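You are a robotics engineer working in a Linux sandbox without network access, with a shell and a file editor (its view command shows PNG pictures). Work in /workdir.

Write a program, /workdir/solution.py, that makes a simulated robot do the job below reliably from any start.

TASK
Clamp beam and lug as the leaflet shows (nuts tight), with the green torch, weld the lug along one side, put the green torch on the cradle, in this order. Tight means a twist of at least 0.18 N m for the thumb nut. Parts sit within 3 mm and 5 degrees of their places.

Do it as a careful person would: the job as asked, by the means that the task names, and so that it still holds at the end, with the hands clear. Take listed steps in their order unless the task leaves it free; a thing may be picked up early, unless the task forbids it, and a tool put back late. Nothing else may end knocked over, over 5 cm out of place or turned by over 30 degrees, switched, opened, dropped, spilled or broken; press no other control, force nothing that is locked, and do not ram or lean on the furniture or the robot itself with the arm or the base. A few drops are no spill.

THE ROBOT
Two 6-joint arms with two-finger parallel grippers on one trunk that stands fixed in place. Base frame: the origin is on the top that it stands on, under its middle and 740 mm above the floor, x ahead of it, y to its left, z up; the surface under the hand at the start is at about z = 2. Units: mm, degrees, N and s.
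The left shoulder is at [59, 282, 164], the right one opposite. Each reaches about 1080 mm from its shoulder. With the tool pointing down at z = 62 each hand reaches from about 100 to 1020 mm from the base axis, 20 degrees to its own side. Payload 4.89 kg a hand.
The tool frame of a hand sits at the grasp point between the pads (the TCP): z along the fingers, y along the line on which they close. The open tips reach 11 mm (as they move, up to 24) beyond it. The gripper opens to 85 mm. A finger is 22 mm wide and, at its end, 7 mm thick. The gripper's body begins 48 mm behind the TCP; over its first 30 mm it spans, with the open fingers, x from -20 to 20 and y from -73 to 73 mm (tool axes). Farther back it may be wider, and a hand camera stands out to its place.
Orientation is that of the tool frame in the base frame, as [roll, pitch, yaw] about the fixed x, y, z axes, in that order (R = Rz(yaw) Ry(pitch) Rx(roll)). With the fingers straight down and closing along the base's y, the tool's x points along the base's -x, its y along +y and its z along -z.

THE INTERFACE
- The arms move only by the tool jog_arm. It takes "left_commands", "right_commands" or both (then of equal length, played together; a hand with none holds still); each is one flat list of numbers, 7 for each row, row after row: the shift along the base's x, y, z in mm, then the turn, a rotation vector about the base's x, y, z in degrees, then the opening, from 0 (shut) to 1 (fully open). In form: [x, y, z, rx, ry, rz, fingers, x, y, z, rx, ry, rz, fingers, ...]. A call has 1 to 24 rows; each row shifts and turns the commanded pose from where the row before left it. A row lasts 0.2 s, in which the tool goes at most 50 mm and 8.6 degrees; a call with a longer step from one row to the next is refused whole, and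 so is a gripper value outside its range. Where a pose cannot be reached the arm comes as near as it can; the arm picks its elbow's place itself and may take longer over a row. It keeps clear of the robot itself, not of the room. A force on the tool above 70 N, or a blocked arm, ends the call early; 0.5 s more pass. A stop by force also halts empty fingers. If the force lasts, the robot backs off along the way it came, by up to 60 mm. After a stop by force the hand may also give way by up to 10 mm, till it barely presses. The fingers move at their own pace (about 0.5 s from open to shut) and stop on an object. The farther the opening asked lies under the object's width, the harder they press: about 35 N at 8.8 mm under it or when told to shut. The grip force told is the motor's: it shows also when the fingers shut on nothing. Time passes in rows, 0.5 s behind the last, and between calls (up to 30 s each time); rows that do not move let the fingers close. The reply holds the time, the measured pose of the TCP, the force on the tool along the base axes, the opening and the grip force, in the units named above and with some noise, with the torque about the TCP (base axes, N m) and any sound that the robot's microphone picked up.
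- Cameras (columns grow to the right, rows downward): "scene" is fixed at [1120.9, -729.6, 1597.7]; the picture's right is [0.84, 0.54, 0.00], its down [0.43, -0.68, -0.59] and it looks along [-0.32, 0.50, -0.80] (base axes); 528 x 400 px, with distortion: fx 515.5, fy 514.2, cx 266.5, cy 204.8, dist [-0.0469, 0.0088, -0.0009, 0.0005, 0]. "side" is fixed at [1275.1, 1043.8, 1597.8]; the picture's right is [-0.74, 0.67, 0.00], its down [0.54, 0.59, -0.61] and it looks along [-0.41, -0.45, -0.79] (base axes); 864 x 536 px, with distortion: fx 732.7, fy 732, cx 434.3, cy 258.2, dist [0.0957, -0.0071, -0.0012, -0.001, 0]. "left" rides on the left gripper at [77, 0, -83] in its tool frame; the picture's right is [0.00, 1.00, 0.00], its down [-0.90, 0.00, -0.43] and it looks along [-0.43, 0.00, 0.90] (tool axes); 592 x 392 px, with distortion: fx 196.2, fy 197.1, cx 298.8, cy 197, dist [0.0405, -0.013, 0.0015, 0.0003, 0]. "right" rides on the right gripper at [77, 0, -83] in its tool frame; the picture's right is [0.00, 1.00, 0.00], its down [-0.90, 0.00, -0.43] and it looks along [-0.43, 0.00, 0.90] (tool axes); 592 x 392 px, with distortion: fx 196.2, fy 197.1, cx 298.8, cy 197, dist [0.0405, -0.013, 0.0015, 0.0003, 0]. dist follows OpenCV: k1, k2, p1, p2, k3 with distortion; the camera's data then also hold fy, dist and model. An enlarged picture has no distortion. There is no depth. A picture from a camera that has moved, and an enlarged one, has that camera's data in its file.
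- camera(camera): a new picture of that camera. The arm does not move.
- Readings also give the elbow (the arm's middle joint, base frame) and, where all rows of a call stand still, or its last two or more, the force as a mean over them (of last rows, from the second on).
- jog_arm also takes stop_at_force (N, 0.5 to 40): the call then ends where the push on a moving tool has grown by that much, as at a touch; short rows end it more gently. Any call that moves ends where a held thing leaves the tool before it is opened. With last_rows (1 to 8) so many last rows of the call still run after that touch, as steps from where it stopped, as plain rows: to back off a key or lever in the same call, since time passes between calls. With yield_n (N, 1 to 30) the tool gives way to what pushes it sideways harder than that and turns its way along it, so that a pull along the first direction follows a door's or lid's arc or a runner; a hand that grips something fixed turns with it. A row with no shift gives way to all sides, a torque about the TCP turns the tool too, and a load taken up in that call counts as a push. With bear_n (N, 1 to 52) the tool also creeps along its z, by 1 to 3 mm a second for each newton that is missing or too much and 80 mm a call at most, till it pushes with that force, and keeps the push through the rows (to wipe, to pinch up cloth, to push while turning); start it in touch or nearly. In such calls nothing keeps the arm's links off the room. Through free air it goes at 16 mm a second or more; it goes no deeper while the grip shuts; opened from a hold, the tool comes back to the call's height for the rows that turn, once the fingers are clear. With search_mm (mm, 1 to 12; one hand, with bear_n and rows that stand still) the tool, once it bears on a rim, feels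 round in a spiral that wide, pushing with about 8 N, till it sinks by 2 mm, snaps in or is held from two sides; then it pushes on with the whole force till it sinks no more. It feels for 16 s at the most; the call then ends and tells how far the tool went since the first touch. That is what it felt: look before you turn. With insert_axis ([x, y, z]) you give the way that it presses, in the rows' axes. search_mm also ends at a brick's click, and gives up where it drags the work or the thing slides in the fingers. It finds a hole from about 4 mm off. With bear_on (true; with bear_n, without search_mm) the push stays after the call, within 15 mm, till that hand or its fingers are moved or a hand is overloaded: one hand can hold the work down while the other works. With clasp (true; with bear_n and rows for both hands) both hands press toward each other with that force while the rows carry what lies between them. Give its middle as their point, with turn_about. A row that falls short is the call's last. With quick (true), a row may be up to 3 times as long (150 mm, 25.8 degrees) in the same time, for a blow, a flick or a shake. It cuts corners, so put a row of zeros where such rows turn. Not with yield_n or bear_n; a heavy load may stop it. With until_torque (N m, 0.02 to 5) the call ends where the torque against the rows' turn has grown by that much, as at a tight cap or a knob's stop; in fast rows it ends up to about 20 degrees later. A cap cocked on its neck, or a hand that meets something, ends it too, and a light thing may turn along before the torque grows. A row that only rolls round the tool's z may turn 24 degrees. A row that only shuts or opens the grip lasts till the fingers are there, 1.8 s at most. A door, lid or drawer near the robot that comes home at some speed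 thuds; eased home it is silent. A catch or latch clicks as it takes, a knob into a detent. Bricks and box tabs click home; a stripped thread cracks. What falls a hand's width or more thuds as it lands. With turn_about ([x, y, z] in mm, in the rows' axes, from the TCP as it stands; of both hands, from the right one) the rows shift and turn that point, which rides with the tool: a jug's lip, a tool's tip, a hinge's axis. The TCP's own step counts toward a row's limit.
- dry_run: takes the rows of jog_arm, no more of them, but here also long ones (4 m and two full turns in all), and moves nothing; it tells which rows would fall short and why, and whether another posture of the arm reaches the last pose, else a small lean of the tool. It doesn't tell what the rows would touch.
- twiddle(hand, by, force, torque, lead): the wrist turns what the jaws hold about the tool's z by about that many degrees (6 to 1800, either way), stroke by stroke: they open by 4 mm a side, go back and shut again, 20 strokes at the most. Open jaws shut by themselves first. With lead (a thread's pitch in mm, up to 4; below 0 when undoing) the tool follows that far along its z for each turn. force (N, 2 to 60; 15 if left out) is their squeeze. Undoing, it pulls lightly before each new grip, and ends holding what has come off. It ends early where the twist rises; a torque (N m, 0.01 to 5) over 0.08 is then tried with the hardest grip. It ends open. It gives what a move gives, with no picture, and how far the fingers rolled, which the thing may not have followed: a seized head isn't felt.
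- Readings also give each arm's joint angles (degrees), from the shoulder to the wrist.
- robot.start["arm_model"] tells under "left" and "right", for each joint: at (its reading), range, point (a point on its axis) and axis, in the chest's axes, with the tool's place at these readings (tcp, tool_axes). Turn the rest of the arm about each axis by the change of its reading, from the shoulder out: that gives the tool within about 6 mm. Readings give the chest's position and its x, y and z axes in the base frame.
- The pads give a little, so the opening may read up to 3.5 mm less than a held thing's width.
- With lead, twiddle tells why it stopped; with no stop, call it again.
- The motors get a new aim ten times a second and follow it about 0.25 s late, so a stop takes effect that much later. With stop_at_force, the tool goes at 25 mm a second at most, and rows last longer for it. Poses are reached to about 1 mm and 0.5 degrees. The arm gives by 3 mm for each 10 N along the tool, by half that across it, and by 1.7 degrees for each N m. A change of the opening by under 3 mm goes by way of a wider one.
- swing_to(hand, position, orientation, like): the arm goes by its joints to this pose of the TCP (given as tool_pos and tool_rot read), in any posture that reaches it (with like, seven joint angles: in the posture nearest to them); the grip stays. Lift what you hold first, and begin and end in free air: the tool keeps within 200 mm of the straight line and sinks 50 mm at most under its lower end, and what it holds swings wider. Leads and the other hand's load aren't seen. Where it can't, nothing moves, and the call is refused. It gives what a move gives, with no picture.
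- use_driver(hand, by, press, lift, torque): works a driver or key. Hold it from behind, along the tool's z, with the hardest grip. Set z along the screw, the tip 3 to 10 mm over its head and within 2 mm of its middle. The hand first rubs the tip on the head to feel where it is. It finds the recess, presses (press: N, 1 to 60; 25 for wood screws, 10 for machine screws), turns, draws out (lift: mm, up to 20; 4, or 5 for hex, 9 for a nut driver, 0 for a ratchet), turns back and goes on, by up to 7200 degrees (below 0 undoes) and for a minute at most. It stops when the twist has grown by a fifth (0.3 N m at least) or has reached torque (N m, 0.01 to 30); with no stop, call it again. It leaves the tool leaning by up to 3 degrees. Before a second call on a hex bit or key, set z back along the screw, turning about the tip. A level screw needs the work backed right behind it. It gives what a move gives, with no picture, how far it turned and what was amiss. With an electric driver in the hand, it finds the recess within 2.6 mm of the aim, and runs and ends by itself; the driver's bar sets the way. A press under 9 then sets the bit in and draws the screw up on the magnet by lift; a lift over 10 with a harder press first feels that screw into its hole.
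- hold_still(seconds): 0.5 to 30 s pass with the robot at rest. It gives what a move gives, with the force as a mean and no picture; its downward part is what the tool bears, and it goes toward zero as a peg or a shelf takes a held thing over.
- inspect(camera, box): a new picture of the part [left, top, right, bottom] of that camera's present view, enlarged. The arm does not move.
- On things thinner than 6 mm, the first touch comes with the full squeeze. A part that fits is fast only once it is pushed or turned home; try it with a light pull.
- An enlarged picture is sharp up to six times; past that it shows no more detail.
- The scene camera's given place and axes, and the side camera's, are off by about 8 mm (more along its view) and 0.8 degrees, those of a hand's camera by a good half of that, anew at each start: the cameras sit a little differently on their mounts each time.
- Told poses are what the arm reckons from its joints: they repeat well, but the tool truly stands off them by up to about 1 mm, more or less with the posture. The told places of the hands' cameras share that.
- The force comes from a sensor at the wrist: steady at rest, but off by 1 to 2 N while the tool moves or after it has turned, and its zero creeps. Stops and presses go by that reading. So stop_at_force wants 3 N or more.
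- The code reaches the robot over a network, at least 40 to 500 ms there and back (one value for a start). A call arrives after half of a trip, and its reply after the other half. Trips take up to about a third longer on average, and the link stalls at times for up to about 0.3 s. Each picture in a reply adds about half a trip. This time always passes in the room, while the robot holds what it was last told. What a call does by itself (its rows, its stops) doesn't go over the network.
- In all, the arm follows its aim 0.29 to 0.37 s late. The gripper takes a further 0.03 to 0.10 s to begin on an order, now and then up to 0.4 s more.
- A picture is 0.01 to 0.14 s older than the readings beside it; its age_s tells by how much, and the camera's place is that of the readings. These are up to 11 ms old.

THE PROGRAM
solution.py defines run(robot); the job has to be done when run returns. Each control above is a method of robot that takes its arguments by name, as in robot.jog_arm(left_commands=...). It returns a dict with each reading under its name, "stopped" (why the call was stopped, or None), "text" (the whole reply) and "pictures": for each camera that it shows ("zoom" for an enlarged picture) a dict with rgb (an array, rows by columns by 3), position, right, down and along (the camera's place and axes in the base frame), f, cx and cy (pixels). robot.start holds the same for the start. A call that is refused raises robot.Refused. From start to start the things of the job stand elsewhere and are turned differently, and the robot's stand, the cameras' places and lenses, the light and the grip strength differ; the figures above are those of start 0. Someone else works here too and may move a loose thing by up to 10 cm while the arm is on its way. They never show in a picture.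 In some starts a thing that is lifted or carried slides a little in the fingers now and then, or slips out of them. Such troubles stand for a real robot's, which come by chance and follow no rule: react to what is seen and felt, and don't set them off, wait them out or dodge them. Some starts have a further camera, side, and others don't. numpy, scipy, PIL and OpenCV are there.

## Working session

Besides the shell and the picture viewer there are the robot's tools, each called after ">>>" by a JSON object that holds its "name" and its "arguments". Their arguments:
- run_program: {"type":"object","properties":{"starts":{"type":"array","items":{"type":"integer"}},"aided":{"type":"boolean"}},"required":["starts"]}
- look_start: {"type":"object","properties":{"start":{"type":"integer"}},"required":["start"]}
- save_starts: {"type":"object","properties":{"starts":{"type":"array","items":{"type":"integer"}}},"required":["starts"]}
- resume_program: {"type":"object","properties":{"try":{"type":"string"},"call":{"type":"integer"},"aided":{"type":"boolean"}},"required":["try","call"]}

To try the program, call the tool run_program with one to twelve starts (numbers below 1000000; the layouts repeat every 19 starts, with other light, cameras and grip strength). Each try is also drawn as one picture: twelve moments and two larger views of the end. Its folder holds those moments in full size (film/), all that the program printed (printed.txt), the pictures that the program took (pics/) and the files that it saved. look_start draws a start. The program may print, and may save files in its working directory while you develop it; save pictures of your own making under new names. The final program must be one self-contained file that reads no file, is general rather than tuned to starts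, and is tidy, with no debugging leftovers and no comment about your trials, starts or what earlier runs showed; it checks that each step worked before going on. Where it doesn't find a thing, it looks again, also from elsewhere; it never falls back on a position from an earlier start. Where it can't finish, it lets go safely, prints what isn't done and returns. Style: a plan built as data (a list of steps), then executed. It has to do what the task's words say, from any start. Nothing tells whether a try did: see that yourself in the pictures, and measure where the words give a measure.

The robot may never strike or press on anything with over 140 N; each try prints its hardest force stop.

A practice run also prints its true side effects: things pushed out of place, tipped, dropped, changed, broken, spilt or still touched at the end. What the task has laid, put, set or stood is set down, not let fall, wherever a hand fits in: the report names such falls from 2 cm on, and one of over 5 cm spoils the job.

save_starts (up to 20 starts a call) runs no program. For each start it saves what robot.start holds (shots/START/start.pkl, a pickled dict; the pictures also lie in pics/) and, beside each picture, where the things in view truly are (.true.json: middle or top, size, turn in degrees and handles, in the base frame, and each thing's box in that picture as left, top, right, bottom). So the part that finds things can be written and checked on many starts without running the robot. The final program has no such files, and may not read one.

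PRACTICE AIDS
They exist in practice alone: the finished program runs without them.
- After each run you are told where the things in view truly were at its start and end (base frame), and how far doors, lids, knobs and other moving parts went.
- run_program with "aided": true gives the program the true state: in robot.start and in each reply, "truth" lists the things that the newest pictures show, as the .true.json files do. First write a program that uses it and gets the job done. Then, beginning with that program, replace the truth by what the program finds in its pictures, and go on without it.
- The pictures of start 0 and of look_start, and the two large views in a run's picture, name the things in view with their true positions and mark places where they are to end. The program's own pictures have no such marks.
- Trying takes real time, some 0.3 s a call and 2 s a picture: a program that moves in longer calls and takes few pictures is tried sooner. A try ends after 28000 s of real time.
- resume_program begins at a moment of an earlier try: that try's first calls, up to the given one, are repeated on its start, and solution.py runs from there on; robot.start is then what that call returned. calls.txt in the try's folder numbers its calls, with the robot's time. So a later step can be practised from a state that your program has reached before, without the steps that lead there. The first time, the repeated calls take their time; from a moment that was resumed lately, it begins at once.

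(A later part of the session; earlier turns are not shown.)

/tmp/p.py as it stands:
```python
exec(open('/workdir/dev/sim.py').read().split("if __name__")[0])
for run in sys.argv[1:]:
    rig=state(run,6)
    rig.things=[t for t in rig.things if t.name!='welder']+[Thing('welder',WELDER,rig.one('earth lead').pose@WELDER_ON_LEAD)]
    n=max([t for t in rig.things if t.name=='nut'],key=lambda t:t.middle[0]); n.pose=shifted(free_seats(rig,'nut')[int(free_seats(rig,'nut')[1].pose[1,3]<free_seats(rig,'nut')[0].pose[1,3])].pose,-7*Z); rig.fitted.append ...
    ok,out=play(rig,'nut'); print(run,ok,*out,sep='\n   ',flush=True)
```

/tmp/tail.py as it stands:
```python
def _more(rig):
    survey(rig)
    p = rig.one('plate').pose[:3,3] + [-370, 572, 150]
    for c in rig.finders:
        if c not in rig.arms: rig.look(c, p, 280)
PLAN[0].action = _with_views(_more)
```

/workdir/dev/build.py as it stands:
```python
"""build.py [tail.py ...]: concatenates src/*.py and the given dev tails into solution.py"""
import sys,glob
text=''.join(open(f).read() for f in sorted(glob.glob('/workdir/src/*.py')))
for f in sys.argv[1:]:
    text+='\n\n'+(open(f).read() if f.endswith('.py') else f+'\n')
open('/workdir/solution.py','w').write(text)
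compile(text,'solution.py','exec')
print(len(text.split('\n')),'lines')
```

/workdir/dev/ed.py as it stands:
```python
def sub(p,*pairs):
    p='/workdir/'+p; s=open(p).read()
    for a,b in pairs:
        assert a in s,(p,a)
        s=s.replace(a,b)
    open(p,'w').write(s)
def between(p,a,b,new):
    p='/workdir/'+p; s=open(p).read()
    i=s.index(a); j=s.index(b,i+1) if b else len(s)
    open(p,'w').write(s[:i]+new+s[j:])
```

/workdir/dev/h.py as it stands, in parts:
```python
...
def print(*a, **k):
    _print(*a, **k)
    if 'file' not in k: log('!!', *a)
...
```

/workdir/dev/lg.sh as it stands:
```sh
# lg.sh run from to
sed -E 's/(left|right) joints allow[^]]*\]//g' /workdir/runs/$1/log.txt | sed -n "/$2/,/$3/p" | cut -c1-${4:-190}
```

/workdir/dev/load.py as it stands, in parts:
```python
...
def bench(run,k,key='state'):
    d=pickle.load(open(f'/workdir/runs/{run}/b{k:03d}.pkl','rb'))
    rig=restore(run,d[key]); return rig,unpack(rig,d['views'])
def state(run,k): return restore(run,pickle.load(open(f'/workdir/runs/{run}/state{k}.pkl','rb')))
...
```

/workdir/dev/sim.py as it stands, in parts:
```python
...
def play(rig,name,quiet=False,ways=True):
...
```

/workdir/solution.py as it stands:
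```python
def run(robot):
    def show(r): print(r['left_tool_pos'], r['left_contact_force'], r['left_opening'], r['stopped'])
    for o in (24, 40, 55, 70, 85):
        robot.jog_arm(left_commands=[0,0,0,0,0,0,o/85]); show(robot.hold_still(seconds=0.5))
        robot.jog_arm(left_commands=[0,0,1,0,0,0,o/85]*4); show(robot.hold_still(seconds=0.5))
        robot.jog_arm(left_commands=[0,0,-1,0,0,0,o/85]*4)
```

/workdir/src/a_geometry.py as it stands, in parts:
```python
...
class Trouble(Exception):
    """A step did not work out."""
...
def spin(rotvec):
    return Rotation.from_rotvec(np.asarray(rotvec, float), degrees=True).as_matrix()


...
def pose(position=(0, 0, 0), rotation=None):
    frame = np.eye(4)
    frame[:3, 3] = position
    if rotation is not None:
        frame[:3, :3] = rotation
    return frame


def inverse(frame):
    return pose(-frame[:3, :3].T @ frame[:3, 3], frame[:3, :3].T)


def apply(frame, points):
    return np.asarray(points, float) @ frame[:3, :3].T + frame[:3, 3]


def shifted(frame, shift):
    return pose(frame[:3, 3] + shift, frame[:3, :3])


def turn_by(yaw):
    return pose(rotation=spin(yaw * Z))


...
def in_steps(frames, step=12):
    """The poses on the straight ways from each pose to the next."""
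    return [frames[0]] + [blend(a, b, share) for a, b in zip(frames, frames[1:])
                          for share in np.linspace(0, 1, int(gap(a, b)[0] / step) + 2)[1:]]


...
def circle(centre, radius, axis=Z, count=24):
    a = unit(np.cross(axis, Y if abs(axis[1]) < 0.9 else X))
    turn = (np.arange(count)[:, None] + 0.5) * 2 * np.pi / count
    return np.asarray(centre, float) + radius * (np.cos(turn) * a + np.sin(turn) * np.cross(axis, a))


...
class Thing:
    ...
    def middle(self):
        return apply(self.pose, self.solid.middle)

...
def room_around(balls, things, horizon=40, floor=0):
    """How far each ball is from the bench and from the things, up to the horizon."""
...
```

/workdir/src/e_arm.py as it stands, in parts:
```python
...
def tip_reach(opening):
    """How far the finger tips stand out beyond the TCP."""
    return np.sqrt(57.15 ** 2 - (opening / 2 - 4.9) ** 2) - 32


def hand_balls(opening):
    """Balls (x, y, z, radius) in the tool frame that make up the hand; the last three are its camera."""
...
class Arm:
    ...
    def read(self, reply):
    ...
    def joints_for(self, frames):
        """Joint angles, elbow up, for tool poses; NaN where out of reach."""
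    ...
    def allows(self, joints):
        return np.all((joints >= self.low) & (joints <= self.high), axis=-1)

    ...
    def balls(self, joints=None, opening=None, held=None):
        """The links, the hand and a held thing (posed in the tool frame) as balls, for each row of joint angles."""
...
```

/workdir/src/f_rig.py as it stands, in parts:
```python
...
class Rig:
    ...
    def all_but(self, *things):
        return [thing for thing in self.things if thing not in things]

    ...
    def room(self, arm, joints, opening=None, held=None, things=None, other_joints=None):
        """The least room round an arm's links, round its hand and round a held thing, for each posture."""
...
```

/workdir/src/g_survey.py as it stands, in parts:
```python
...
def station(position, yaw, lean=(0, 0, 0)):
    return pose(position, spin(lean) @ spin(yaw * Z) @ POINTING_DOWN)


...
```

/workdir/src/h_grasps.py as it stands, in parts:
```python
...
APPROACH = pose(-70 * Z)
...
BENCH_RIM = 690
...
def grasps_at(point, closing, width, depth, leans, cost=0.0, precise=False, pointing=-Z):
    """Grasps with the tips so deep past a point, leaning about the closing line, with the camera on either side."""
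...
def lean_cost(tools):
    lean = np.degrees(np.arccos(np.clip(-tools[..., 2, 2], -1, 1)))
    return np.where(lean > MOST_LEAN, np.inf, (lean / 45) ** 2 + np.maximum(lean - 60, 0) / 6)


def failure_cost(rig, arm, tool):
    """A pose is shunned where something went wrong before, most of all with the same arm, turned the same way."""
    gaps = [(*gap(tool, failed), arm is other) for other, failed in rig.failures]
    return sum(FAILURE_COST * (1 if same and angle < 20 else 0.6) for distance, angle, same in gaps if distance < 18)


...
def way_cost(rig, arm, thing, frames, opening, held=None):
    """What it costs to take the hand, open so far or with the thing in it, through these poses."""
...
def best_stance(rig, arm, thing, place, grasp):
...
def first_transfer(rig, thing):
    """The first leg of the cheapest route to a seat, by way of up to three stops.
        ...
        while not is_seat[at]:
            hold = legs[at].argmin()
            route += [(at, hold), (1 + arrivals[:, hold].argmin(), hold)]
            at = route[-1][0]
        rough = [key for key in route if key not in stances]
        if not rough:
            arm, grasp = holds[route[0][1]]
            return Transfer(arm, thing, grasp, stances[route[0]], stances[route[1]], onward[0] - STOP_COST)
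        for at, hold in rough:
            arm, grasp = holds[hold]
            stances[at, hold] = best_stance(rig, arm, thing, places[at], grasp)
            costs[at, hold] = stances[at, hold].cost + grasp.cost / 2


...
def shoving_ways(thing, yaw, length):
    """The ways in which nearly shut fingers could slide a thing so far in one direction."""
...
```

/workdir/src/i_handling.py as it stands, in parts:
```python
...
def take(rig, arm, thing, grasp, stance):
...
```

```bash
cd /workdir && cat > /tmp/p3.py <<'E'
exec(open('/workdir/dev/load.py').read())
rig=state('015_start36',6)
rig.things=[t for t in rig.things if t.name!='welder']+[Thing('welder',WELDER,rig.one('earth lead').pose@WELDER_ON_LEAD)]
thing=min([t for t in rig.things if t.name=='nut'],key=lambda t:t.middle[0])
print(apply(inverse(rig.one('torch').pose),thing.middle), apply(inverse(rig.one('cradle').pose),thing.middle))
for lean,pt,dep in ((35,20,14),(45,18.5,11.3),(55,17,10),(62,16,9)):
  g=grasps_at((0,0,pt),Y,29,dep,(lean,))
  res=[]
  for gi,gr in enumerate(g):
    for yaw in range(0,360,5):
      tool=thing.pose@turn_by(yaw)@gr.pose
      for a in rig.arms.values():
        q=a.joints_for([tool,tool@APPROACH])
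        if np.isnan(q).any(): continue
        b=a.balls(q,39)[:,5:]; out=[]
        for t in rig.all_but(thing):
            r=room_around(b,[t],floor=-99); k=np.unravel_index(r.argmin(),r.shape); out.append((round(float(r.min()),1),t.name,int(k[1]+5-35)))
        out.sort(); res.append((out[0][0],a.side[0],gi,int(np.degrees(np.arctan2(tool[1,2],tool[0,2]))),bool(a.allows(q).all()),q[0].round().astype(int).tolist(),out[:2]))
  res.sort(reverse=True); print(lean)
  for r in res[:3]+[r for r in res if r[4]][:3]: print('  ',*r)
E
python /tmp/p3.py
```

```text
[ 65.67  -8.73 -77.32] [-129.55    8.55    8.49]
35
   -4.9 l 0 83 True [-11, 17, 141, 170, 123, -111] [(-4.9, 'torch', 39), (-2.6, 'lug', 59)]
   -5.4 l 0 88 True [-10, 17, 139, 164, 124, -104] [(-5.4, 'torch', 39), (1.7, 'lug', 59)]
   -5.8 l 0 93 True [-10, 17, 137, 159, 125, -98] [(-5.8, 'torch', 39), (6.2, 'lug', 67)]
   -4.9 l 0 83 True [-11, 17, 141, 170, 123, -111] [(-4.9, 'torch', 39), (-2.6, 'lug', 59)]
   -5.4 l 0 88 True [-10, 17, 139, 164, 124, -104] [(-5.4, 'torch', 39), (1.7, 'lug', 59)]
   -5.8 l 0 93 True [-10, 17, 137, 159, 125, -98] [(-5.8, 'torch', 39), (6.2, 'lug', 67)]
45
   -4.1 l 0 83 True [-5, 23, 141, 176, 134, -107] [(-4.1, 'lug', 59), (-4.0, 'torch', 56)]
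   -6.2 l 0 88 True [-5, 22, 139, 167, 135, -99] [(-6.2, 'torch', 44), (-5.7, 'strap', 72)]
   -7.4 l 0 133 True [-9, 24, 116, 111, 126, -46] [(-7.4, 'torch', 63), (-5.3, 'cradle', 32)]
   -4.1 l 0 83 True [-5, 23, 141, 176, 134, -107] [(-4.1, 'lug', 59), (-4.0, 'torch', 56)]
   -6.2 l 0 88 True [-5, 22, 139, 167, 135, -99] [(-6.2, 'torch', 44), (-5.7, 'strap', 72)]
   -7.4 l 0 133 True [-9, 24, 116, 111, 126, -46] [(-7.4, 'torch', 63), (-5.3, 'cradle', 32)]
55
   -4.2 l 0 133 True [-7, 30, 111, 100, 131, -37] [(-4.2, 'cradle', 23), (-4.2, 'torch', 62)]
   -5.7 l 0 128 True [-5, 29, 114, 105, 133, -41] [(-5.7, 'torch', 63), (-0.0, 'cradle', 31)]
   -8.0 l 0 123 True [-4, 28, 116, 110, 136, -46] [(-8.0, 'torch', 63), (3.4, 'strap', 71)]
   -4.2 l 0 133 True [-7, 30, 111, 100, 131, -37] [(-4.2, 'cradle', 23), (-4.2, 'torch', 62)]
   -5.7 l 0 128 True [-5, 29, 114, 105, 133, -41] [(-5.7, 'torch', 63), (-0.0, 'cradle', 31)]
   -8.0 l 0 123 True [-4, 28, 116, 110, 136, -46] [(-8.0, 'torch', 63), (3.4, 'strap', 71)]
62
   -3.5 l 0 128 True [-4, 33, 110, 96, 137, -34] [(-3.5, 'torch', 62), (1.9, 'cradle', 31)]
   -4.3 l 0 133 True [-5, 34, 107, 92, 134, -31] [(-4.3, 'cradle', 31), (-2.3, 'torch', 62)]
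   -4.9 l 0 123 True [-3, 32, 113, 101, 139, -38] [(-4.9, 'torch', 63), (1.6, 'shoe', 59)]
   -3.5 l 0 128 True [-4, 33, 110, 96, 137, -34] [(-3.5, 'torch', 62), (1.9, 'cradle', 31)]
   -4.3 l 0 133 True [-5, 34, 107, 92, 134, -31] [(-4.3, 'cradle', 31), (-2.3, 'torch', 62)]
   -4.9 l 0 123 True [-3, 32, 113, 101, 139, -38] [(-4.9, 'torch', 63), (1.6, 'shoe', 59)]
```

```bash
cd /workdir && cat > /tmp/p4.py <<'E'
exec(open('/workdir/dev/load.py').read())
rig=state('015_start36',6)
rig.things=[t for t in rig.things if t.name!='welder']+[Thing('welder',WELDER,rig.one('earth lead').pose@WELDER_ON_LEAD)]
thing=min([t for t in rig.things if t.name=='nut'],key=lambda t:t.middle[0]); a=rig.arms['left']
balls=hand_balls(6); others=rig.all_but(thing)
def frames(p,length):
    yaw,az,lean,roll,h=p; way=spin(yaw*Z)@X
    tool=station(thing.middle,az+roll,-lean*(spin(az*Z)@Y))@pose(-tip_reach(6)*Z)
    tool=shifted(tool,(h-np.min(apply(tool,balls[:,:3])[:,2]-balls[:,3]))*Z)
    backs=np.arange(60,0,-1.)
    nearing=np.column_stack([apply(tool,balls[:,:3]),balls[:,3]])-backs[:,None,None]*np.append(way,0)
    t=np.argwhere(room_around(nearing,[thing],1,-np.inf)<0)
    if not len(t): return None
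    touch=shifted(tool,-backs[t[0,0]]*way); f=[shifted(touch,al*way) for al in (-6,0,length)]
    return in_steps([f[0]@APPROACH,*f,f[-1]@APPROACH],18)
def score(p,length):
    f=frames(p,length)
    if f is None: return -99
    q=a.joints_for(f)
    if not a.allows(q).all(): return -50
    l,h,_=rig.room(a,q,6,None,others,REST_JOINTS); return min(l.min()-4,h.min())
rng=np.random.default_rng(int(sys.argv[1]))
for y0,length in eval(sys.argv[2]):
    P=[np.array([y0+rng.uniform(-20,20),rng.uniform(0,360),rng.uniform(15,75),rng.uniform(0,360),rng.uniform(4,8)]) for _ in range(900)]
    S=[score(p,length) for p in P]
    for k in np.argsort(S)[::-1][:5]:
        p,s=P[k],S[k]
        for it in range(150):
            q=p+rng.normal(size=5)*[3,6,4,10,1]*(1-it/170); q[4]=np.clip(q[4],3,9); q[0]=np.clip(q[0],y0-20,y0+20); v=score(q,length)
            if v>s: p,s=q,v
        print(y0,length,p.round(),round(s,1),flush=True)
E
(timeout 560 python /tmp/p4.py 1 "((310,22),(310,35))" > /tmp/o1 2>&1 &) ; timeout 560 python /tmp/p4.py 2 "((115,22),(115,35))"; sleep 10; cat /tmp/o1
```

```text
115 22 [ 96. 129.  40. 197.   3.] -0.1
115 22 [117. 132.  59. 207.   8.] -1.0
115 22 [122. 159.  59. 268.   3.] -1.2
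115 22 [121. 176.  16. 188.   5.] -7.2
115 22 [117. 180.  16. 359.   6.] -7.7
115 35 [114. 229.  27. 160.   5.] -9.4
115 35 [117. 146.  52. 224.   7.] -6.8
115 35 [106. 147.  49. 224.   8.] -7.0
115 35 [113. 135.  41. 209.   3.] -7.4
115 35 [113. 142.  53. 223.   9.] -6.8
310 22 [306. 244.  60.  77.   9.] 8.6
310 22 [320. 253.  60.  85.   9.] 9.0
310 22 [324. 253.  60.  77.   9.] 9.0
310 22 [322. 249.  62.  74.   9.] 9.0
310 22 [312. 249.  60.  78.   9.] 9.0
310 35 [325. 253.  63.  66.   7.] 7.3
310 35 [295. 253.  62.  63.   4.] 1.8
310 35 [297. 258.  62. 116.   3.] 2.9
310 35 [303. 251.  59.  96.   4.] 3.7
310 35 [308. 255.  59.  88.   5.] 4.0
```

```bash
cd /workdir && python - <<'E'
exec(open('dev/ed.py').read())
between('src/h_grasps.py','def shoving_ways(',None,'''def shoving_poses(thing, way):
    """The poses in which nearly shut fingers touch a thing low down, to slide it this way."""
    heights = apply(thing.pose, thing.solid.corners)[:, 2]
    tip_height = heights.min() + np.clip(0.4 * np.ptp(heights), 3, 7)
    balls, backs = hand_balls(SHOVING_OPENING), np.arange(thing.solid.radius + 40, 0, -1)
    for lean, side, roll in itertools.product((5, 20, 35, 48, 60), range(0, 360, 15), range(0, 360, 90)):
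        tool = station(thing.middle, side + roll, lean * spin(side * Z) @ Y) @ pose((4 - tip_reach(SHOVING_OPENING)) * Z)
        tool = shifted(tool, (tip_height - np.min(apply(tool, balls[:, :3])[:, 2] - balls[:, 3])) * Z)
        placed = np.column_stack([apply(tool, balls[:, :3]), balls[:, 3]])
        nearing = placed[placed[:, 2] < tip_height + 20] - backs[:, None, None] * np.append(way, 0)
        touching = room_around(nearing, [thing], 1, -np.inf).min(1) < 0
        if touching.any():
            yield shifted(tool, -backs[touching][0] * way)


def shoving_way(touch, way, length):
    frames = [shifted(touch, along * way) for along in (-7, 0, length, length - 4)]
    return [frames[0] @ APPROACH, *frames, frames[-1] @ APPROACH]


def shove_cost(rig, arm, thing, frames):
    if way_cost(rig, arm, thing, frames[1:4:2], SHOVING_OPENING) == np.inf:
        return np.inf
    return (way_cost(rig, arm, None, in_steps(frames[:2], 24), SHOVING_OPENING)
            + way_cost(rig, arm, thing, in_steps(frames[2:]), SHOVING_OPENING)
            + lean_cost(frames[0]) + failure_cost(rig, arm, frames[2]))


def can_slide(rig, thing, shift):
    """Whether a thing would meet nothing on its way, and still have something to lie on at the end."""
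    outline = np.pad(apply(thing.pose, thing.solid.points) + 3 * Z, ((0, 0), (0, 1)))
    room = room_around(outline + np.linspace(0, 1, 7)[:, None, None] * np.append(shift, 0), rig.all_but(thing)).min(1)
    on_bench = thing.middle[0] + shift[0] <= max(thing.middle[0], BENCH_RIM)
    return on_bench and room.min() > min(room[0], 1) - 1 and room[-1] < max(room[0], 3) + 2


def choose_shove(rig, thing):
    """The arm and the way for a shove that leaves a hemmed-in part where it is easiest to take."""
    options, lying = [], thing.pose
    for way in circle(0 * Z, 1, Z, 12):
        touches = list(itertools.product(rig.arms.values(), shoving_poses(thing, way)))
        for length in itertools.takewhile(lambda length: can_slide(rig, thing, length * way), (22, 32, 50, 80)):
            costs = [shove_cost(rig, arm, thing, shoving_way(touch, way, length)) for arm, touch in touches]
            touches = [touches[k] for k in np.argsort(costs)[:20] if costs[k] < np.inf]
            for arm, touch in touches[:1]:
                thing.pose = shifted(lying, length * way)
                transfer = first_transfer(rig, thing)
                onward = transfer.cost if transfer else 40 + np.linalg.norm(thing.middle - rig.one("plate").middle) / 8
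                thing.pose = lying
                options.append((min(costs) + onward, arm, shoving_way(touch, way, length)))
    if not options:
        raise Trouble(f"no hand can get at the {thing.name} as it lies")
    return min(options, key=lambda option: option[0])[1:]
''')
E
(timeout 560 python /tmp/p.py 015_start36 014_start55 > /tmp/o1 2>&1 &) ; timeout 560 python /tmp/p.py 015_start74; cat > /tmp/p5.py <<'E'
exec(open('/workdir/dev/sim.py').read().split("if __name__")[0])
rig,_=bench('015_start65',85,'end')
rig.things=[t for t in rig.things if t.name!='welder']+[Thing('welder',WELDER,rig.one('earth lead').pose@WELDER_ON_LEAD)]
print(*play(rig,'lug')[1],sep='\n')
E
timeout 380 python /tmp/p5.py; cat /tmp/o1
```

```text
Traceback (most recent call last):
  File "/tmp/p.py", line 6, in <module>
    ok,out=play(rig,'nut'); print(run,ok,*out,sep='\n   ',flush=True)
           ~~~~^^^^^^^^^^^
  File "<string>", line 17, in play
  File "/workdir/src/h_grasps.py", line 338, in choose_shove
    touches = list(itertools.product(rig.arms.values(), shoving_poses(thing, way)))
                   ~~~~~~~~~~~~~~~~~^^^^^^^^^^^^^^^^^^^^^^^^^^^^^^^^^^^^^^^^^^^^^^
  File "/workdir/src/h_grasps.py", line 308, in shoving_poses
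    touching = room_around(nearing, [thing], 1, -np.inf).min(1) < 0
               ~~~~~~~~~~~~~~~~~~~~~~~~~~~~~~~~~~~~~~~~~~~~~^^^
ValueError: zero-size array to reduction operation minimum which has no identityTraceback (most recent call last):
  File "/tmp/p.py", line 6, in <module>
    ok,out=play(rig,'nut'); print(run,ok,*out,sep='\n   ',flush=True)
           ~~~~^^^^^^^^^^^
  File "<string>", line 17, in play
  File "/workdir/src/h_grasps.py", line 338, in choose_shove
    touches = list(itertools.product(rig.arms.values(), shoving_poses(thing, way)))
                   ~~~~~~~~~~~~~~~~~^^^^^^^^^^^^^^^^^^^^^^^^^^^^^^^^^^^^^^^^^^^^^^
  File "/workdir/src/h_grasps.py", line 308, in shoving_poses
    touching = room_around(nearing, [thing], 1, -np.inf).min(1) < 0
               ~~~~~~~~~~~~~~~~~~~~~~~~~~~~~~~~~~~~~~~~~~~~~^^^
    return umr_minimum(a, axis, None, out, keepdims, initial, where)
ValueError: zero-size array to reduction operation minimum which has no identity
Traceback (most recent call last):
  File "/tmp/p5.py", line 4, in <module>
    print(*play(rig,'lug')[1],sep='\n')
           ~~~~^^^^^^^^^^^
  File "<string>", line 17, in play
  File "/workdir/src/h_grasps.py", line 338, in choose_shove
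    touches = list(itertools.product(rig.arms.values(), shoving_poses(thing, way)))
                   ~~~~~~~~~~~~~~~~~^^^^^^^^^^^^^^^^^^^^^^^^^^^^^^^^^^^^^^^^^^^^^^
  File "/workdir/src/h_grasps.py", line 308, in shoving_poses
    touching = room_around(nearing, [thing], 1, -np.inf).min(1) < 0
               ~~~~~~~~~~~~~~~~~~~~~~~~~~~~~~~~~~~~~~~~~~~~~^^^
ValueError: zero-size array to reduction operation minimum which has no identity
```

```bash
cd /workdir && sed -i 's/placed\[placed\[:, 2\] < tip_height + 20\]/placed[placed[:, 3] < 6]/' src/h_grasps.py; (timeout 560 python /tmp/p.py 015_start36 014_start55 > /tmp/o1 2>&1 &) ; timeout 560 python /tmp/p5.py; cat /tmp/o1
```

```text
FAIL no hand can get at the lug as it lies
```

```bash
cd /workdir && sleep 150; cat /tmp/o1
```

```text
(no output)
```

```bash
cd /workdir && cat > /tmp/p6.py <<'E'
exec(open('/workdir/dev/load.py').read())
rig=state('015_start36',6)
rig.things=[t for t in rig.things if t.name!='welder']+[Thing('welder',WELDER,rig.one('earth lead').pose@WELDER_ON_LEAD)]
thing=min([t for t in rig.things if t.name=='nut'],key=lambda t:t.middle[0])
way=spin(315*Z)@X
import cProfile,pstats
def f():
    touches = list(itertools.product(rig.arms.values(), shoving_poses(thing, way)))
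    costs = np.array([shove_cost(rig, arm, thing, shoving_way(touch, way, 22)) for arm, touch in touches]); print(len(costs),np.sort(costs)[:8])
cProfile.run('f()','/tmp/prof'); pstats.Stats('/tmp/prof').sort_stats('cumtime').print_stats(14)
E
python /tmp/p6.py | grep -v "^$" | cut -c1-130; cat /tmp/o1
```

```text
912 [5.68 7.43 9.41  inf  inf  inf  inf  inf]
Wed Dec 23 08:14:52 2026    /tmp/prof
         1227008 function calls (1227000 primitive calls) in 1.852 seconds
   Ordered by: cumulative time
   List reduced from 203 to 14 due to restriction <14>
   ncalls  tottime  percall  cumtime  percall filename:lineno(function)
        1    0.000    0.000    1.852    1.852 {built-in method builtins.exec}
        1    0.000    0.000    1.852    1.852 <string>:1(<module>)
        1    0.003    0.003    1.852    1.852 /tmp/p6.py:7(f)
      912    0.002    0.000    1.585    0.002 /workdir/src/h_grasps.py:318(shove_cost)
      918    0.007    0.000    1.578    0.002 /workdir/src/h_grasps.py:178(way_cost)
      360    0.019    0.000    0.970    0.003 /workdir/src/f_rig.py:121(room)
     1200    0.160    0.000    0.820    0.001 /workdir/src/a_geometry.py:212(room_around)
     1080    0.100    0.000    0.452    0.000 /workdir/src/e_arm.py:92(posture)
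      360    0.002    0.000    0.362    0.001 /workdir/src/h_grasps.py:173(shoulder_push)
      720    0.013    0.000    0.341    0.000 /workdir/src/e_arm.py:118(balls)
    60792    0.310    0.000    0.310    0.000 {method 'reduce' of 'numpy.ufunc' objects}
     3533    0.111    0.000    0.252    0.000 /workdir/src/a_geometry.py:163(distance)
      457    0.030    0.000    0.235    0.001 /workdir/src/h_grasps.py:298(shoving_poses)
```

```bash
cd /workdir && cat /tmp/o1; pkill -f /tmp/p.py; python - <<'E'
exec(open('dev/ed.py').read())
sub('src/h_grasps.py',("""        for at, hold in rough:
            arm, grasp = holds[hold]
            stances[at, hold] = best_stance(rig, arm, thing, places[at], grasp)
            costs[at, hold] = stances[at, hold].cost + grasp.cost / 2
""","""        at, hold = rough[0]
        arm, grasp = holds[hold]
        stances[at, hold] = best_stance(rig, arm, thing, places[at], grasp)
        costs[at, hold] = stances[at, hold].cost + grasp.cost / 2
"""))
E
(timeout 560 python /tmp/p.py 015_start36 014_start55 > /tmp/o1 2>&1 &) ; timeout 560 python /tmp/p.py 015_start74 015_start64; cat /tmp/o1
```

```text
015_start74
   True
   SHOVE left [ 16. -16.   0.] lean 60 room [36.  6. 40.] 121s
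   nut [478. 485.] l w29 STOP to [660. 200.   9.] dn[-0. -0. -1.] cost 12.5 (5.3 2.2) lean 45 45 16s 4 3 2
   nut [660. 200.] l w29  to [490. 320. 155.] dn[-0.  0. -1.] cost 0.5 (0.5 0.0) lean 0 0 1s 2 2 2
015_start64
   True
   nut [458. 479.] l w29 STOP to [319.  30.   9.] dn[ 0.  0. -1.] cost 13.0 (5.8 2.2) lean 45 45 15s 3 6 3
   nut [319.  30.] l w29  to [489. 320. 155.] dn[ 0.  0. -1.] cost 0.5 (0.5 0.0) lean 0 0 2s 2 4 2
015_start36
   True
   SHOVE left [ 16. -16.   0.] lean 60 room [40.  6. 40.] 115s
   nut [478. 485.] l w29 STOP to [660. 370.   9.] dn[-0. -0. -1.] cost 12.5 (5.2 2.2) lean 35 35 13s 2 4 2
   nut [660. 370.] l w29  to [490. 320. 156.] dn[-0. -0. -1.] cost 0.5 (0.5 0.0) lean 0 0 1s 2 2 2
```

```bash
cd /workdir && pkill -f /tmp/p.py; python dev/build.py dev/h.py "ATTEMPTS=5; DROPS=dict(nut=0.8,lug=0.6,torch=1)"
```

```text
2169 lines
```

>>> {"name": "run_program", "arguments": {"starts": [36,74,64,57,58,59,61,63]}}

```text
start 36: the simulator could not run this start; take another

start 74: the program ran to its end; ended at 1165 s after 689 calls; force stops 0; side effects: none; picture: runs/018_start74/film.png
truly, at the start (base frame, mm): beam shoe middle [723.0, -21.0, 30.0], turned 178.0 degrees; forked strap middle [693.0, -148.0, 24.0], turned -104.0 degrees; beam shoe middle [610.0, -84.0, 61.0], turned 90.0 degrees; forked strap middle [389.0, -153.0, 24.0], turned 69.0 degrees; narrow beam middle [684.0, 197.0, 40.0], turned 110.0 degrees; lifting lug middle [390.0, 460.0, 49.0], turned 90.0 degrees; thumb nut middle [659.0, 354.0, 9.0], turned 34.0 degrees; thumb nut middle [462.0, 500.0, 9.0], turned 179.0 degrees; green torch middle [553.0, 532.0, 63.0], turned 115.0 degrees; cradle top [553.0, 532.0, 69.0], turned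 115.0 degrees; weld card middle [191.0, 280.0, 84.0], turned 90.0 degrees; leaflet middle [189.0, -130.0, 133.0], turned 96.0 degrees; green torch trigger middle [551.0, 552.0, 85.0], slid to -0.0 (shut 0.0, open 5.0)
truly, at the end (base frame, mm): beam shoe middle [490.0, 306.0, 89.0], turned 89.0 degrees; forked strap middle [489.0, 279.0, 151.0], turned 89.0 degrees; beam shoe middle [490.0, 94.0, 89.0], turned -91.0 degrees; forked strap middle [490.0, 121.0, 151.0], turned -91.0 degrees; narrow beam middle [489.0, 200.0, 92.0], turned 90.0 degrees; lifting lug middle [446.0, 437.0, 16.0], turned 112.0 degrees; thumb nut middle [489.0, 80.0, 149.0], turned 81.0 degrees; thumb nut middle [490.0, 320.0, 149.0], turned -35.0 degrees; green torch middle [554.0, 532.0, 63.0], turned 115.0 degrees; cradle top [553.0, 532.0, 69.0], turned 115.0 degrees; leaflet middle [189.0, -130.0, 133.0], turned 96.0 degrees; weld card middle [199.0, 279.0, 84.0], turned 90.0 degrees
truly, parts that move: green torch trigger slides from 0 (shut) to 5 (open) mm: -0 at the start, -0 to 2.7 on the way, -0 at the end; bench welder switch turns from 0 (shut) to 90 (open) degrees: 90 at the start, 90 to 90 on the way, 90 at the end
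put the first strap on its stud: the strap slipped out of the fingers
screw the second nut tight: the fingers missed the nut
set the lug into the forks: TEST DROP lug
set the lug into the forks: no hand can get at the lug as it lies
set the lug into the forks: no hand can get at the lug as it lies
set the lug into the forks: no hand can get at the lug as it lies
set the lug into the forks: no hand can get at the lug as it lies
Not done: set the lug into the forks; weld the lug along one side; put the torch on its cradle

start 64: the program ran to its end; ended at 2875 s after 1222 calls; force stops 0; side effects: none; picture: runs/018_start64/film.png
truly, at the start (base frame, mm): beam shoe middle [397.0, -168.0, 30.0], turned -76.0 degrees; forked strap middle [356.0, 257.0, 24.0], turned -88.0 degrees; beam shoe middle [610.0, -84.0, 61.0], turned 90.0 degrees; forked strap middle [470.0, -94.0, 47.0], turned 90.0 degrees; narrow beam middle [663.0, 68.0, 40.0], turned 86.0 degrees; lifting lug middle [390.0, 460.0, 49.0], turned 90.0 degrees; thumb nut middle [459.0, 480.0, 9.0], turned 17.0 degrees; thumb nut middle [642.0, 347.0, 9.0], turned 116.0 degrees; green torch middle [553.0, 533.0, 63.0], turned 115.0 degrees; cradle top [553.0, 533.0, 69.0], turned 115.0 degrees; green torch trigger middle [551.0, 552.0, 85.0], slid to -0.0 (shut 0.0, open 5.0); leaflet middle [180.0, -118.0, 133.0], turned 92.0 degrees; weld card middle [191.0, 280.0, 84.0], turned 90.0 degrees
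truly, at the end (base frame, mm): beam shoe middle [490.0, 306.0, 89.0], turned 89.0 degrees; forked strap middle [490.0, 121.0, 151.0], turned -90.0 degrees; beam shoe middle [490.0, 94.0, 89.0], turned -91.0 degrees; forked strap middle [490.0, 279.0, 151.0], turned 90.0 degrees; narrow beam middle [490.0, 200.0, 92.0], turned 90.0 degrees; lifting lug middle [635.0, 208.0, 3.0], turned -173.0 degrees; thumb nut middle [489.0, 80.0, 149.0], turned 100.0 degrees; thumb nut middle [490.0, 320.0, 149.0], turned -125.0 degrees; green torch middle [553.0, 533.0, 63.0], turned 115.0 degrees; cradle top [553.0, 533.0, 69.0], turned 115.0 degrees; weld card middle [198.0, 272.0, 84.0], turned 90.0 degrees; leaflet middle [180.0, -118.0, 133.0], turned 92.0 degrees
truly, parts that move: green torch trigger slides from 0 (shut) to 5 (open) mm: -0 at the start, -0 to -0 on the way, -0 at the end; bench welder switch turns from 0 (shut) to 90 (open) degrees: 90 at the start, 90 to 90 on the way, 90 at the end
stand the second shoe in its ringed holes: the shoe slipped out of the fingers
screw the first nut tight: TEST DROP nut
set the lug into the forks: TEST DROP lug
set the lug into the forks: the lug does not come to lie so that it can be fitted
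set the lug into the forks: the lug does not come to lie so that it can be fitted
set the lug into the forks: the lug does not come to lie so that it can be fitted
set the lug into the forks: the lug does not come to lie so that it can be fitted
Not done: set the lug into the forks; weld the lug along one side; put the torch on its cradle

start 57: the simulator could not run this start; take another

start 58: the program ran to its end; ended at 1189 s after 640 calls; force stops 0; side effects: none; picture: runs/018_start58/film.png
truly, at the start (base frame, mm): beam shoe middle [596.0, -191.0, 59.0], turned 103.0 degrees; forked strap middle [474.0, -102.0, 47.0], turned -83.0 degrees; beam shoe middle [675.0, -179.0, 54.0], turned -176.0 degrees; forked strap middle [376.0, 45.0, 24.0], turned -29.0 degrees; narrow beam middle [644.0, 142.0, 40.0], turned 108.0 degrees; lifting lug middle [390.0, 510.0, 49.0], turned 90.0 degrees; thumb nut middle [683.0, 303.0, 9.0], turned -129.0 degrees; thumb nut middle [707.0, 404.0, 9.0], turned 6.0 degrees; green torch middle [553.0, 582.0, 63.0], turned 115.0 degrees; cradle top [553.0, 582.0, 69.0], turned 115.0 degrees; weld card middle [191.0, 330.0, 84.0], turned 90.0 degrees; leaflet middle [173.0, -66.0, 133.0], turned 85.0 degrees
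truly, at the end (base frame, mm): beam shoe middle [490.0, 356.0, 89.0], turned 90.0 degrees; forked strap middle [489.0, 329.0, 151.0], turned 90.0 degrees; beam shoe middle [490.0, 144.0, 89.0], turned -90.0 degrees; forked strap middle [490.0, 171.0, 151.0], turned -90.0 degrees; narrow beam middle [490.0, 250.0, 92.0], turned 90.0 degrees; lifting lug middle [490.0, 250.0, 173.0], turned -90.0 degrees; thumb nut middle [490.0, 130.0, 149.0], turned -85.0 degrees; thumb nut middle [490.0, 370.0, 149.0], turned 69.0 degrees; green torch middle [553.0, 583.0, 63.0], turned 115.0 degrees; cradle top [553.0, 582.0, 69.0], turned 115.0 degrees; weld card middle [200.0, 339.0, 84.0], turned 90.0 degrees; leaflet middle [175.0, -66.0, 133.0], turned 85.0 degrees
truly, parts that move: green torch trigger slides from 0 (shut) to 5 (open) mm: -0 at the start, -0 to 5 on the way, -0 at the end; bench welder switch turns from 0 (shut) to 90 (open) degrees: 90 at the start, 90 to 90 on the way, 90 at the end
set the lug into the forks: TEST DROP lug
weld the lug along one side: TEST DROP torch

start 59: the program ran to its end; ended at 1582 s after 760 calls; force stops 0; side effects: lw nut0 on the floor; picture: runs/018_start59/film.png
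truly, at the start (base frame, mm): beam shoe middle [619.0, -331.0, 30.0], turned -148.0 degrees; forked strap middle [365.0, 12.0, 24.0], turned -88.0 degrees; beam shoe middle [409.0, -149.0, 59.0], turned 39.0 degrees; forked strap middle [652.0, -63.0, 24.0], turned -12.0 degrees; narrow beam middle [632.0, 192.0, 40.0], turned 90.0 degrees; lifting lug middle [390.0, 410.0, 49.0], turned 90.0 degrees; thumb nut middle [711.0, 336.0, 9.0], turned 136.0 degrees; thumb nut middle [650.0, 351.0, 9.0], turned -50.0 degrees; green torch middle [553.0, 482.0, 63.0], turned 115.0 degrees; cradle top [553.0, 482.0, 69.0], turned 115.0 degrees; weld card middle [191.0, 230.0, 84.0], turned 90.0 degrees; leaflet middle [187.0, -142.0, 133.0], turned 90.0 degrees; bench welder switch middle [296.0, 682.0, 188.0], turned to 90.0 degrees (shut 0.0, open 90.0)
truly, at the end (base frame, mm): beam shoe middle [490.0, 256.0, 89.0], turned 90.0 degrees; forked strap middle [490.0, 71.0, 151.0], turned -90.0 degrees; beam shoe middle [490.0, 44.0, 89.0], turned -90.0 degrees; forked strap middle [490.0, 229.0, 151.0], turned 90.0 degrees; narrow beam middle [490.0, 150.0, 92.0], turned 90.0 degrees; lifting lug middle [390.0, 410.0, 49.0], turned 90.0 degrees; thumb nut middle [1021.0, 359.0, -731.0], turned 89.0 degrees; thumb nut middle [650.0, 351.0, 9.0], turned -50.0 degrees; green torch middle [553.0, 482.0, 63.0], turned 115.0 degrees; cradle top [553.0, 482.0, 69.0], turned 115.0 degrees; leaflet middle [187.0, -142.0, 133.0], turned 90.0 degrees; weld card middle [208.0, 234.0, 84.0], turned 84.0 degrees
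truly, parts that move: bench welder switch turns from 0 (shut) to 90 (open) degrees: 90 at the start, 90 to 90 on the way, 90 at the end; green torch trigger slides from 0 (shut) to 5 (open) mm: -0 at the start, -0 to -0 on the way, -0 at the end
screw the first nut tight: TEST DROP nut
screw the first nut tight: the nut is nowhere to be seen
screw the first nut tight: the nut is nowhere to be seen
screw the first nut tight: the nut is nowhere to be seen
screw the first nut tight: the nut is nowhere to be seen
Not done: screw the first nut tight; screw the second nut tight; set the lug into the forks; weld the lug along one side; put the torch on its cradle

start 61: the program ran to its end; ended at 1332 s after 483 calls; force stops 0; side effects: lw shoe1 on the floor; picture: runs/018_start61/film.png
truly, at the start (base frame, mm): beam shoe middle [659.0, -260.0, 61.0], turned 174.0 degrees; forked strap middle [374.0, -47.0, 24.0], turned -72.0 degrees; beam shoe middle [671.0, -70.0, 60.0], turned -74.0 degrees; forked strap middle [396.0, -198.0, 24.0], turned -148.0 degrees; narrow beam middle [686.0, 89.0, 40.0], turned 97.0 degrees; lifting lug middle [390.0, 410.0, 49.0], turned 90.0 degrees; thumb nut middle [693.0, 439.0, 9.0], turned 23.0 degrees; thumb nut middle [648.0, 283.0, 9.0], turned -74.0 degrees; green torch middle [553.0, 482.0, 63.0], turned 115.0 degrees; cradle top [553.0, 482.0, 69.0], turned 115.0 degrees; weld card middle [191.0, 230.0, 84.0], turned 90.0 degrees; leaflet middle [184.0, -143.0, 133.0], turned 91.0 degrees; bench welder switch middle [296.0, 682.0, 188.0], turned to 90.0 degrees (shut 0.0, open 90.0)
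truly, at the end (base frame, mm): beam shoe middle [490.0, 256.0, 89.0], turned 90.0 degrees; forked strap middle [374.0, -47.0, 24.0], turned -72.0 degrees; beam shoe middle [681.0, -286.0, -710.0], turned 38.0 degrees; forked strap middle [396.0, -198.0, 24.0], turned -148.0 degrees; narrow beam middle [686.0, 89.0, 40.0], turned 97.0 degrees; lifting lug middle [390.0, 410.0, 49.0], turned 90.0 degrees; thumb nut middle [693.0, 439.0, 9.0], turned 23.0 degrees; thumb nut middle [648.0, 283.0, 9.0], turned -74.0 degrees; green torch middle [553.0, 482.0, 63.0], turned 115.0 degrees; cradle top [553.0, 482.0, 69.0], turned 115.0 degrees; leaflet middle [184.0, -143.0, 133.0], turned 91.0 degrees; weld card middle [197.0, 232.0, 84.0], turned 88.0 degrees
truly, parts that move: bench welder switch turns from 0 (shut) to 90 (open) degrees: 90 at the start, 90 to 90 on the way, 90 at the end; green torch trigger slides from 0 (shut) to 5 (open) mm: -0 at the start, -0 to -0 on the way, -0 at the end
stand the second shoe in its ringed holes: the shoe slipped out of the fingers
stand the second shoe in its ringed holes: the shoe is nowhere to be seen
stand the second shoe in its ringed holes: the shoe is nowhere to be seen
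stand the second shoe in its ringed holes: the shoe is nowhere to be seen
stand the second shoe in its ringed holes: the shoe is nowhere to be seen
Not done: stand the second shoe in its ringed holes; lay the beam into the shoes; put the first strap on its stud; put the second strap on its stud; screw the first nut tight; screw the second nut tight; set the lug into the forks; weld the lug along one side; put the torch on its cradle

start 63: the simulator could not run this start; take another
```

```bash
cd /workdir; ls runs | grep 018; for s in 36 57 63; do ls runs/018_start$s 2>/dev/null | head -3; tail -2 runs/018_start$s/log.txt 2>/dev/null| cut -c1-200; done; df -h /workdir /tmp | cat; free -m; sh dev/lg.sh 018_start61 "STEP 2" "slipped" 200 | tail -16; tail -1 runs/018*/log.txt
```

```text
018_start36
018_start57
018_start58
018_start59
018_start61
018_start63
018_start64
018_start74
b001.pkl
b002.pkl
b008.pkl
 B77 leaflet 0.76/1267 beam 0.66/1151 shoe 0.77/1049 lug 0.69/689 torch 0.62/1531 shoe 0.72/1112 strap 0.75/1743 strap 0.70/1841 card 0.76/937 nut 0.76/458 nut 0.70/475
 PLAN nut SHOVE [663. 370.   8.]
b001.pkl
b002.pkl
b007.pkl
 B69 leaflet 0.68/1251 beam 0.68/1110 strap 0.71/1785 nut 0.81/454 lug 0.70/693 torch 0.70/1480 shoe 0.74/1103 shoe 0.79/1083 card 0.79/1085 strap 0.75/1757 nut 0.70/413
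 PLAN nut SHOVE [600. 493.   8.]
b001.pkl
b002.pkl
b008.pkl
 B43 leaflet 0.70/1289 beam 0.70/1135 shoe 0.73/1131 shoe 0.74/1071 strap 0.73/1731 strap 0.69/1780 nut 0.82/454 lug 0.64/587 torch 0.63/1426 card 0.79/974 nut 0.64/308
 PLAN nut SHOVE [636. 518.   7.]
Filesystem      Size  Used Avail Use% Mounted on
/dev/vda        252G  9.0G   73G  12% /
/dev/vda        252G  9.0G   73G  12% /
               total        used        free      shared  buff/cache   available
Mem:            3984         377        3332          13         536        3607
Swap:              0           0           0
 find card True 6 views [194.6 233.2   0. ] h-2.5 t0.0 0.84/913 0s
 B8 leaflet 0.73/1100 beam 0.69/1629 shoe 0.69/1601 shoe 0.73/1873 strap 0.71/2017 strap 0.69/1426 nut 0.86/442 nut 0.88/311 lug 0.67/631 torch 0.65/1557 card 0.85/913
 PLAN shoe [671. -70.  60.] left w30  to [489.9  50.2  42. ] h90.0 t0.0 cost 0.3 (0.2 0.1) lean 4 0 1s
  83 155.8s take/set_fingers l [318.5 276.6 448.4] e[-0.3 -0.3 -0.3] F[3.1 -3.1 2.5] T[0.52 0.47 0.07] o48.5 g0.1
  84 160.3s take/travel l [680.8 -81.6 157.2] e[0.1 -0.2 -0.1] F[6.8 -7.1 5.5] T[1.12 0.89 -0.02] o48.5 g0.0
 M9 shoe True [665.8 -64.   13.5] h105.7 t4.0 moved [-0.03 -0.03 -0.17] [ 0.07  0.07 -0.14] sc 0.83/341 ri 0.80/309 le 0.88/333
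  89 164.8s take/move l [680.8 -81.6 157.1] e[-0.0 0.0 0.0] F[6.6 -6.6 5.5] T[1.05 0.85 0.0] o48.5 g0.1
  91 170.9s take/feel_to l [675.9 -82.0 86.9] e[-0.0 -0.5 -0.3] F[0.0 -0.3 0.6] T[0.03 -0.03 -0.03] o48.5 g0.0
  92 172.2s take/set_fingers l [675.8 -82.2 87.3] e[-0.1 -0.6 0.1] F[0.4 1.3 0.8] T[0.09 -0.09 -0.06] o30.0 g36.0
  93 175.3s take/move l [675.1 -82.9 141.4] e[-0.7 -0.7 -0.9] F[0.0 -0.3 -3.9] T[0.02 -0.06 -0.04] o30.0 g36.1
  94 176.6s measure/measure l [675.1 -82.9 141.3] e[0.0 0.0 0.0] F[-0.1 -0.7 -4.1] T[0.06 -0.07 -0.05] o30.0 g36.0
 M10 shoe True [664.4 -65.1  68.1] h105.6 t4.1 moved [-0.94  0.52  0.48] [-0.05  0.23  0.02] sc 0.81/211 ri 0.83/240 le 0.82/221
  98 180.4s lower/travel l [609.7 -40.7 192.0] e[119.3 -72.1 32.3] F[-0.8 -0.3 0.3] T[0.02 -0.11 -0.03] o0.0 g28.4 heard: thud stopped in row 7 (left hand): the held thing left the tool; the commanded
  99 181.5s check_hold/set_fingers l [610.3 -41.2 191.7] e[0.6 -0.5 -0.3] F[0.1 -0.1 -0.1] T[0.03 0.02 -0.03] o0.0 g28.3
  100 182.7s check_hold/set_fingers l [610.3 -41.2 191.6] e[0.5 -0.4 -0.4] F[-0.3 -0.2 -0.3] T[0.05 -0.04 -0.03] o5.9 g0.0
!! stand the second shoe in its ringed holes: the shoe slipped out of the fingerstail: option used in invalid context -- 1
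```

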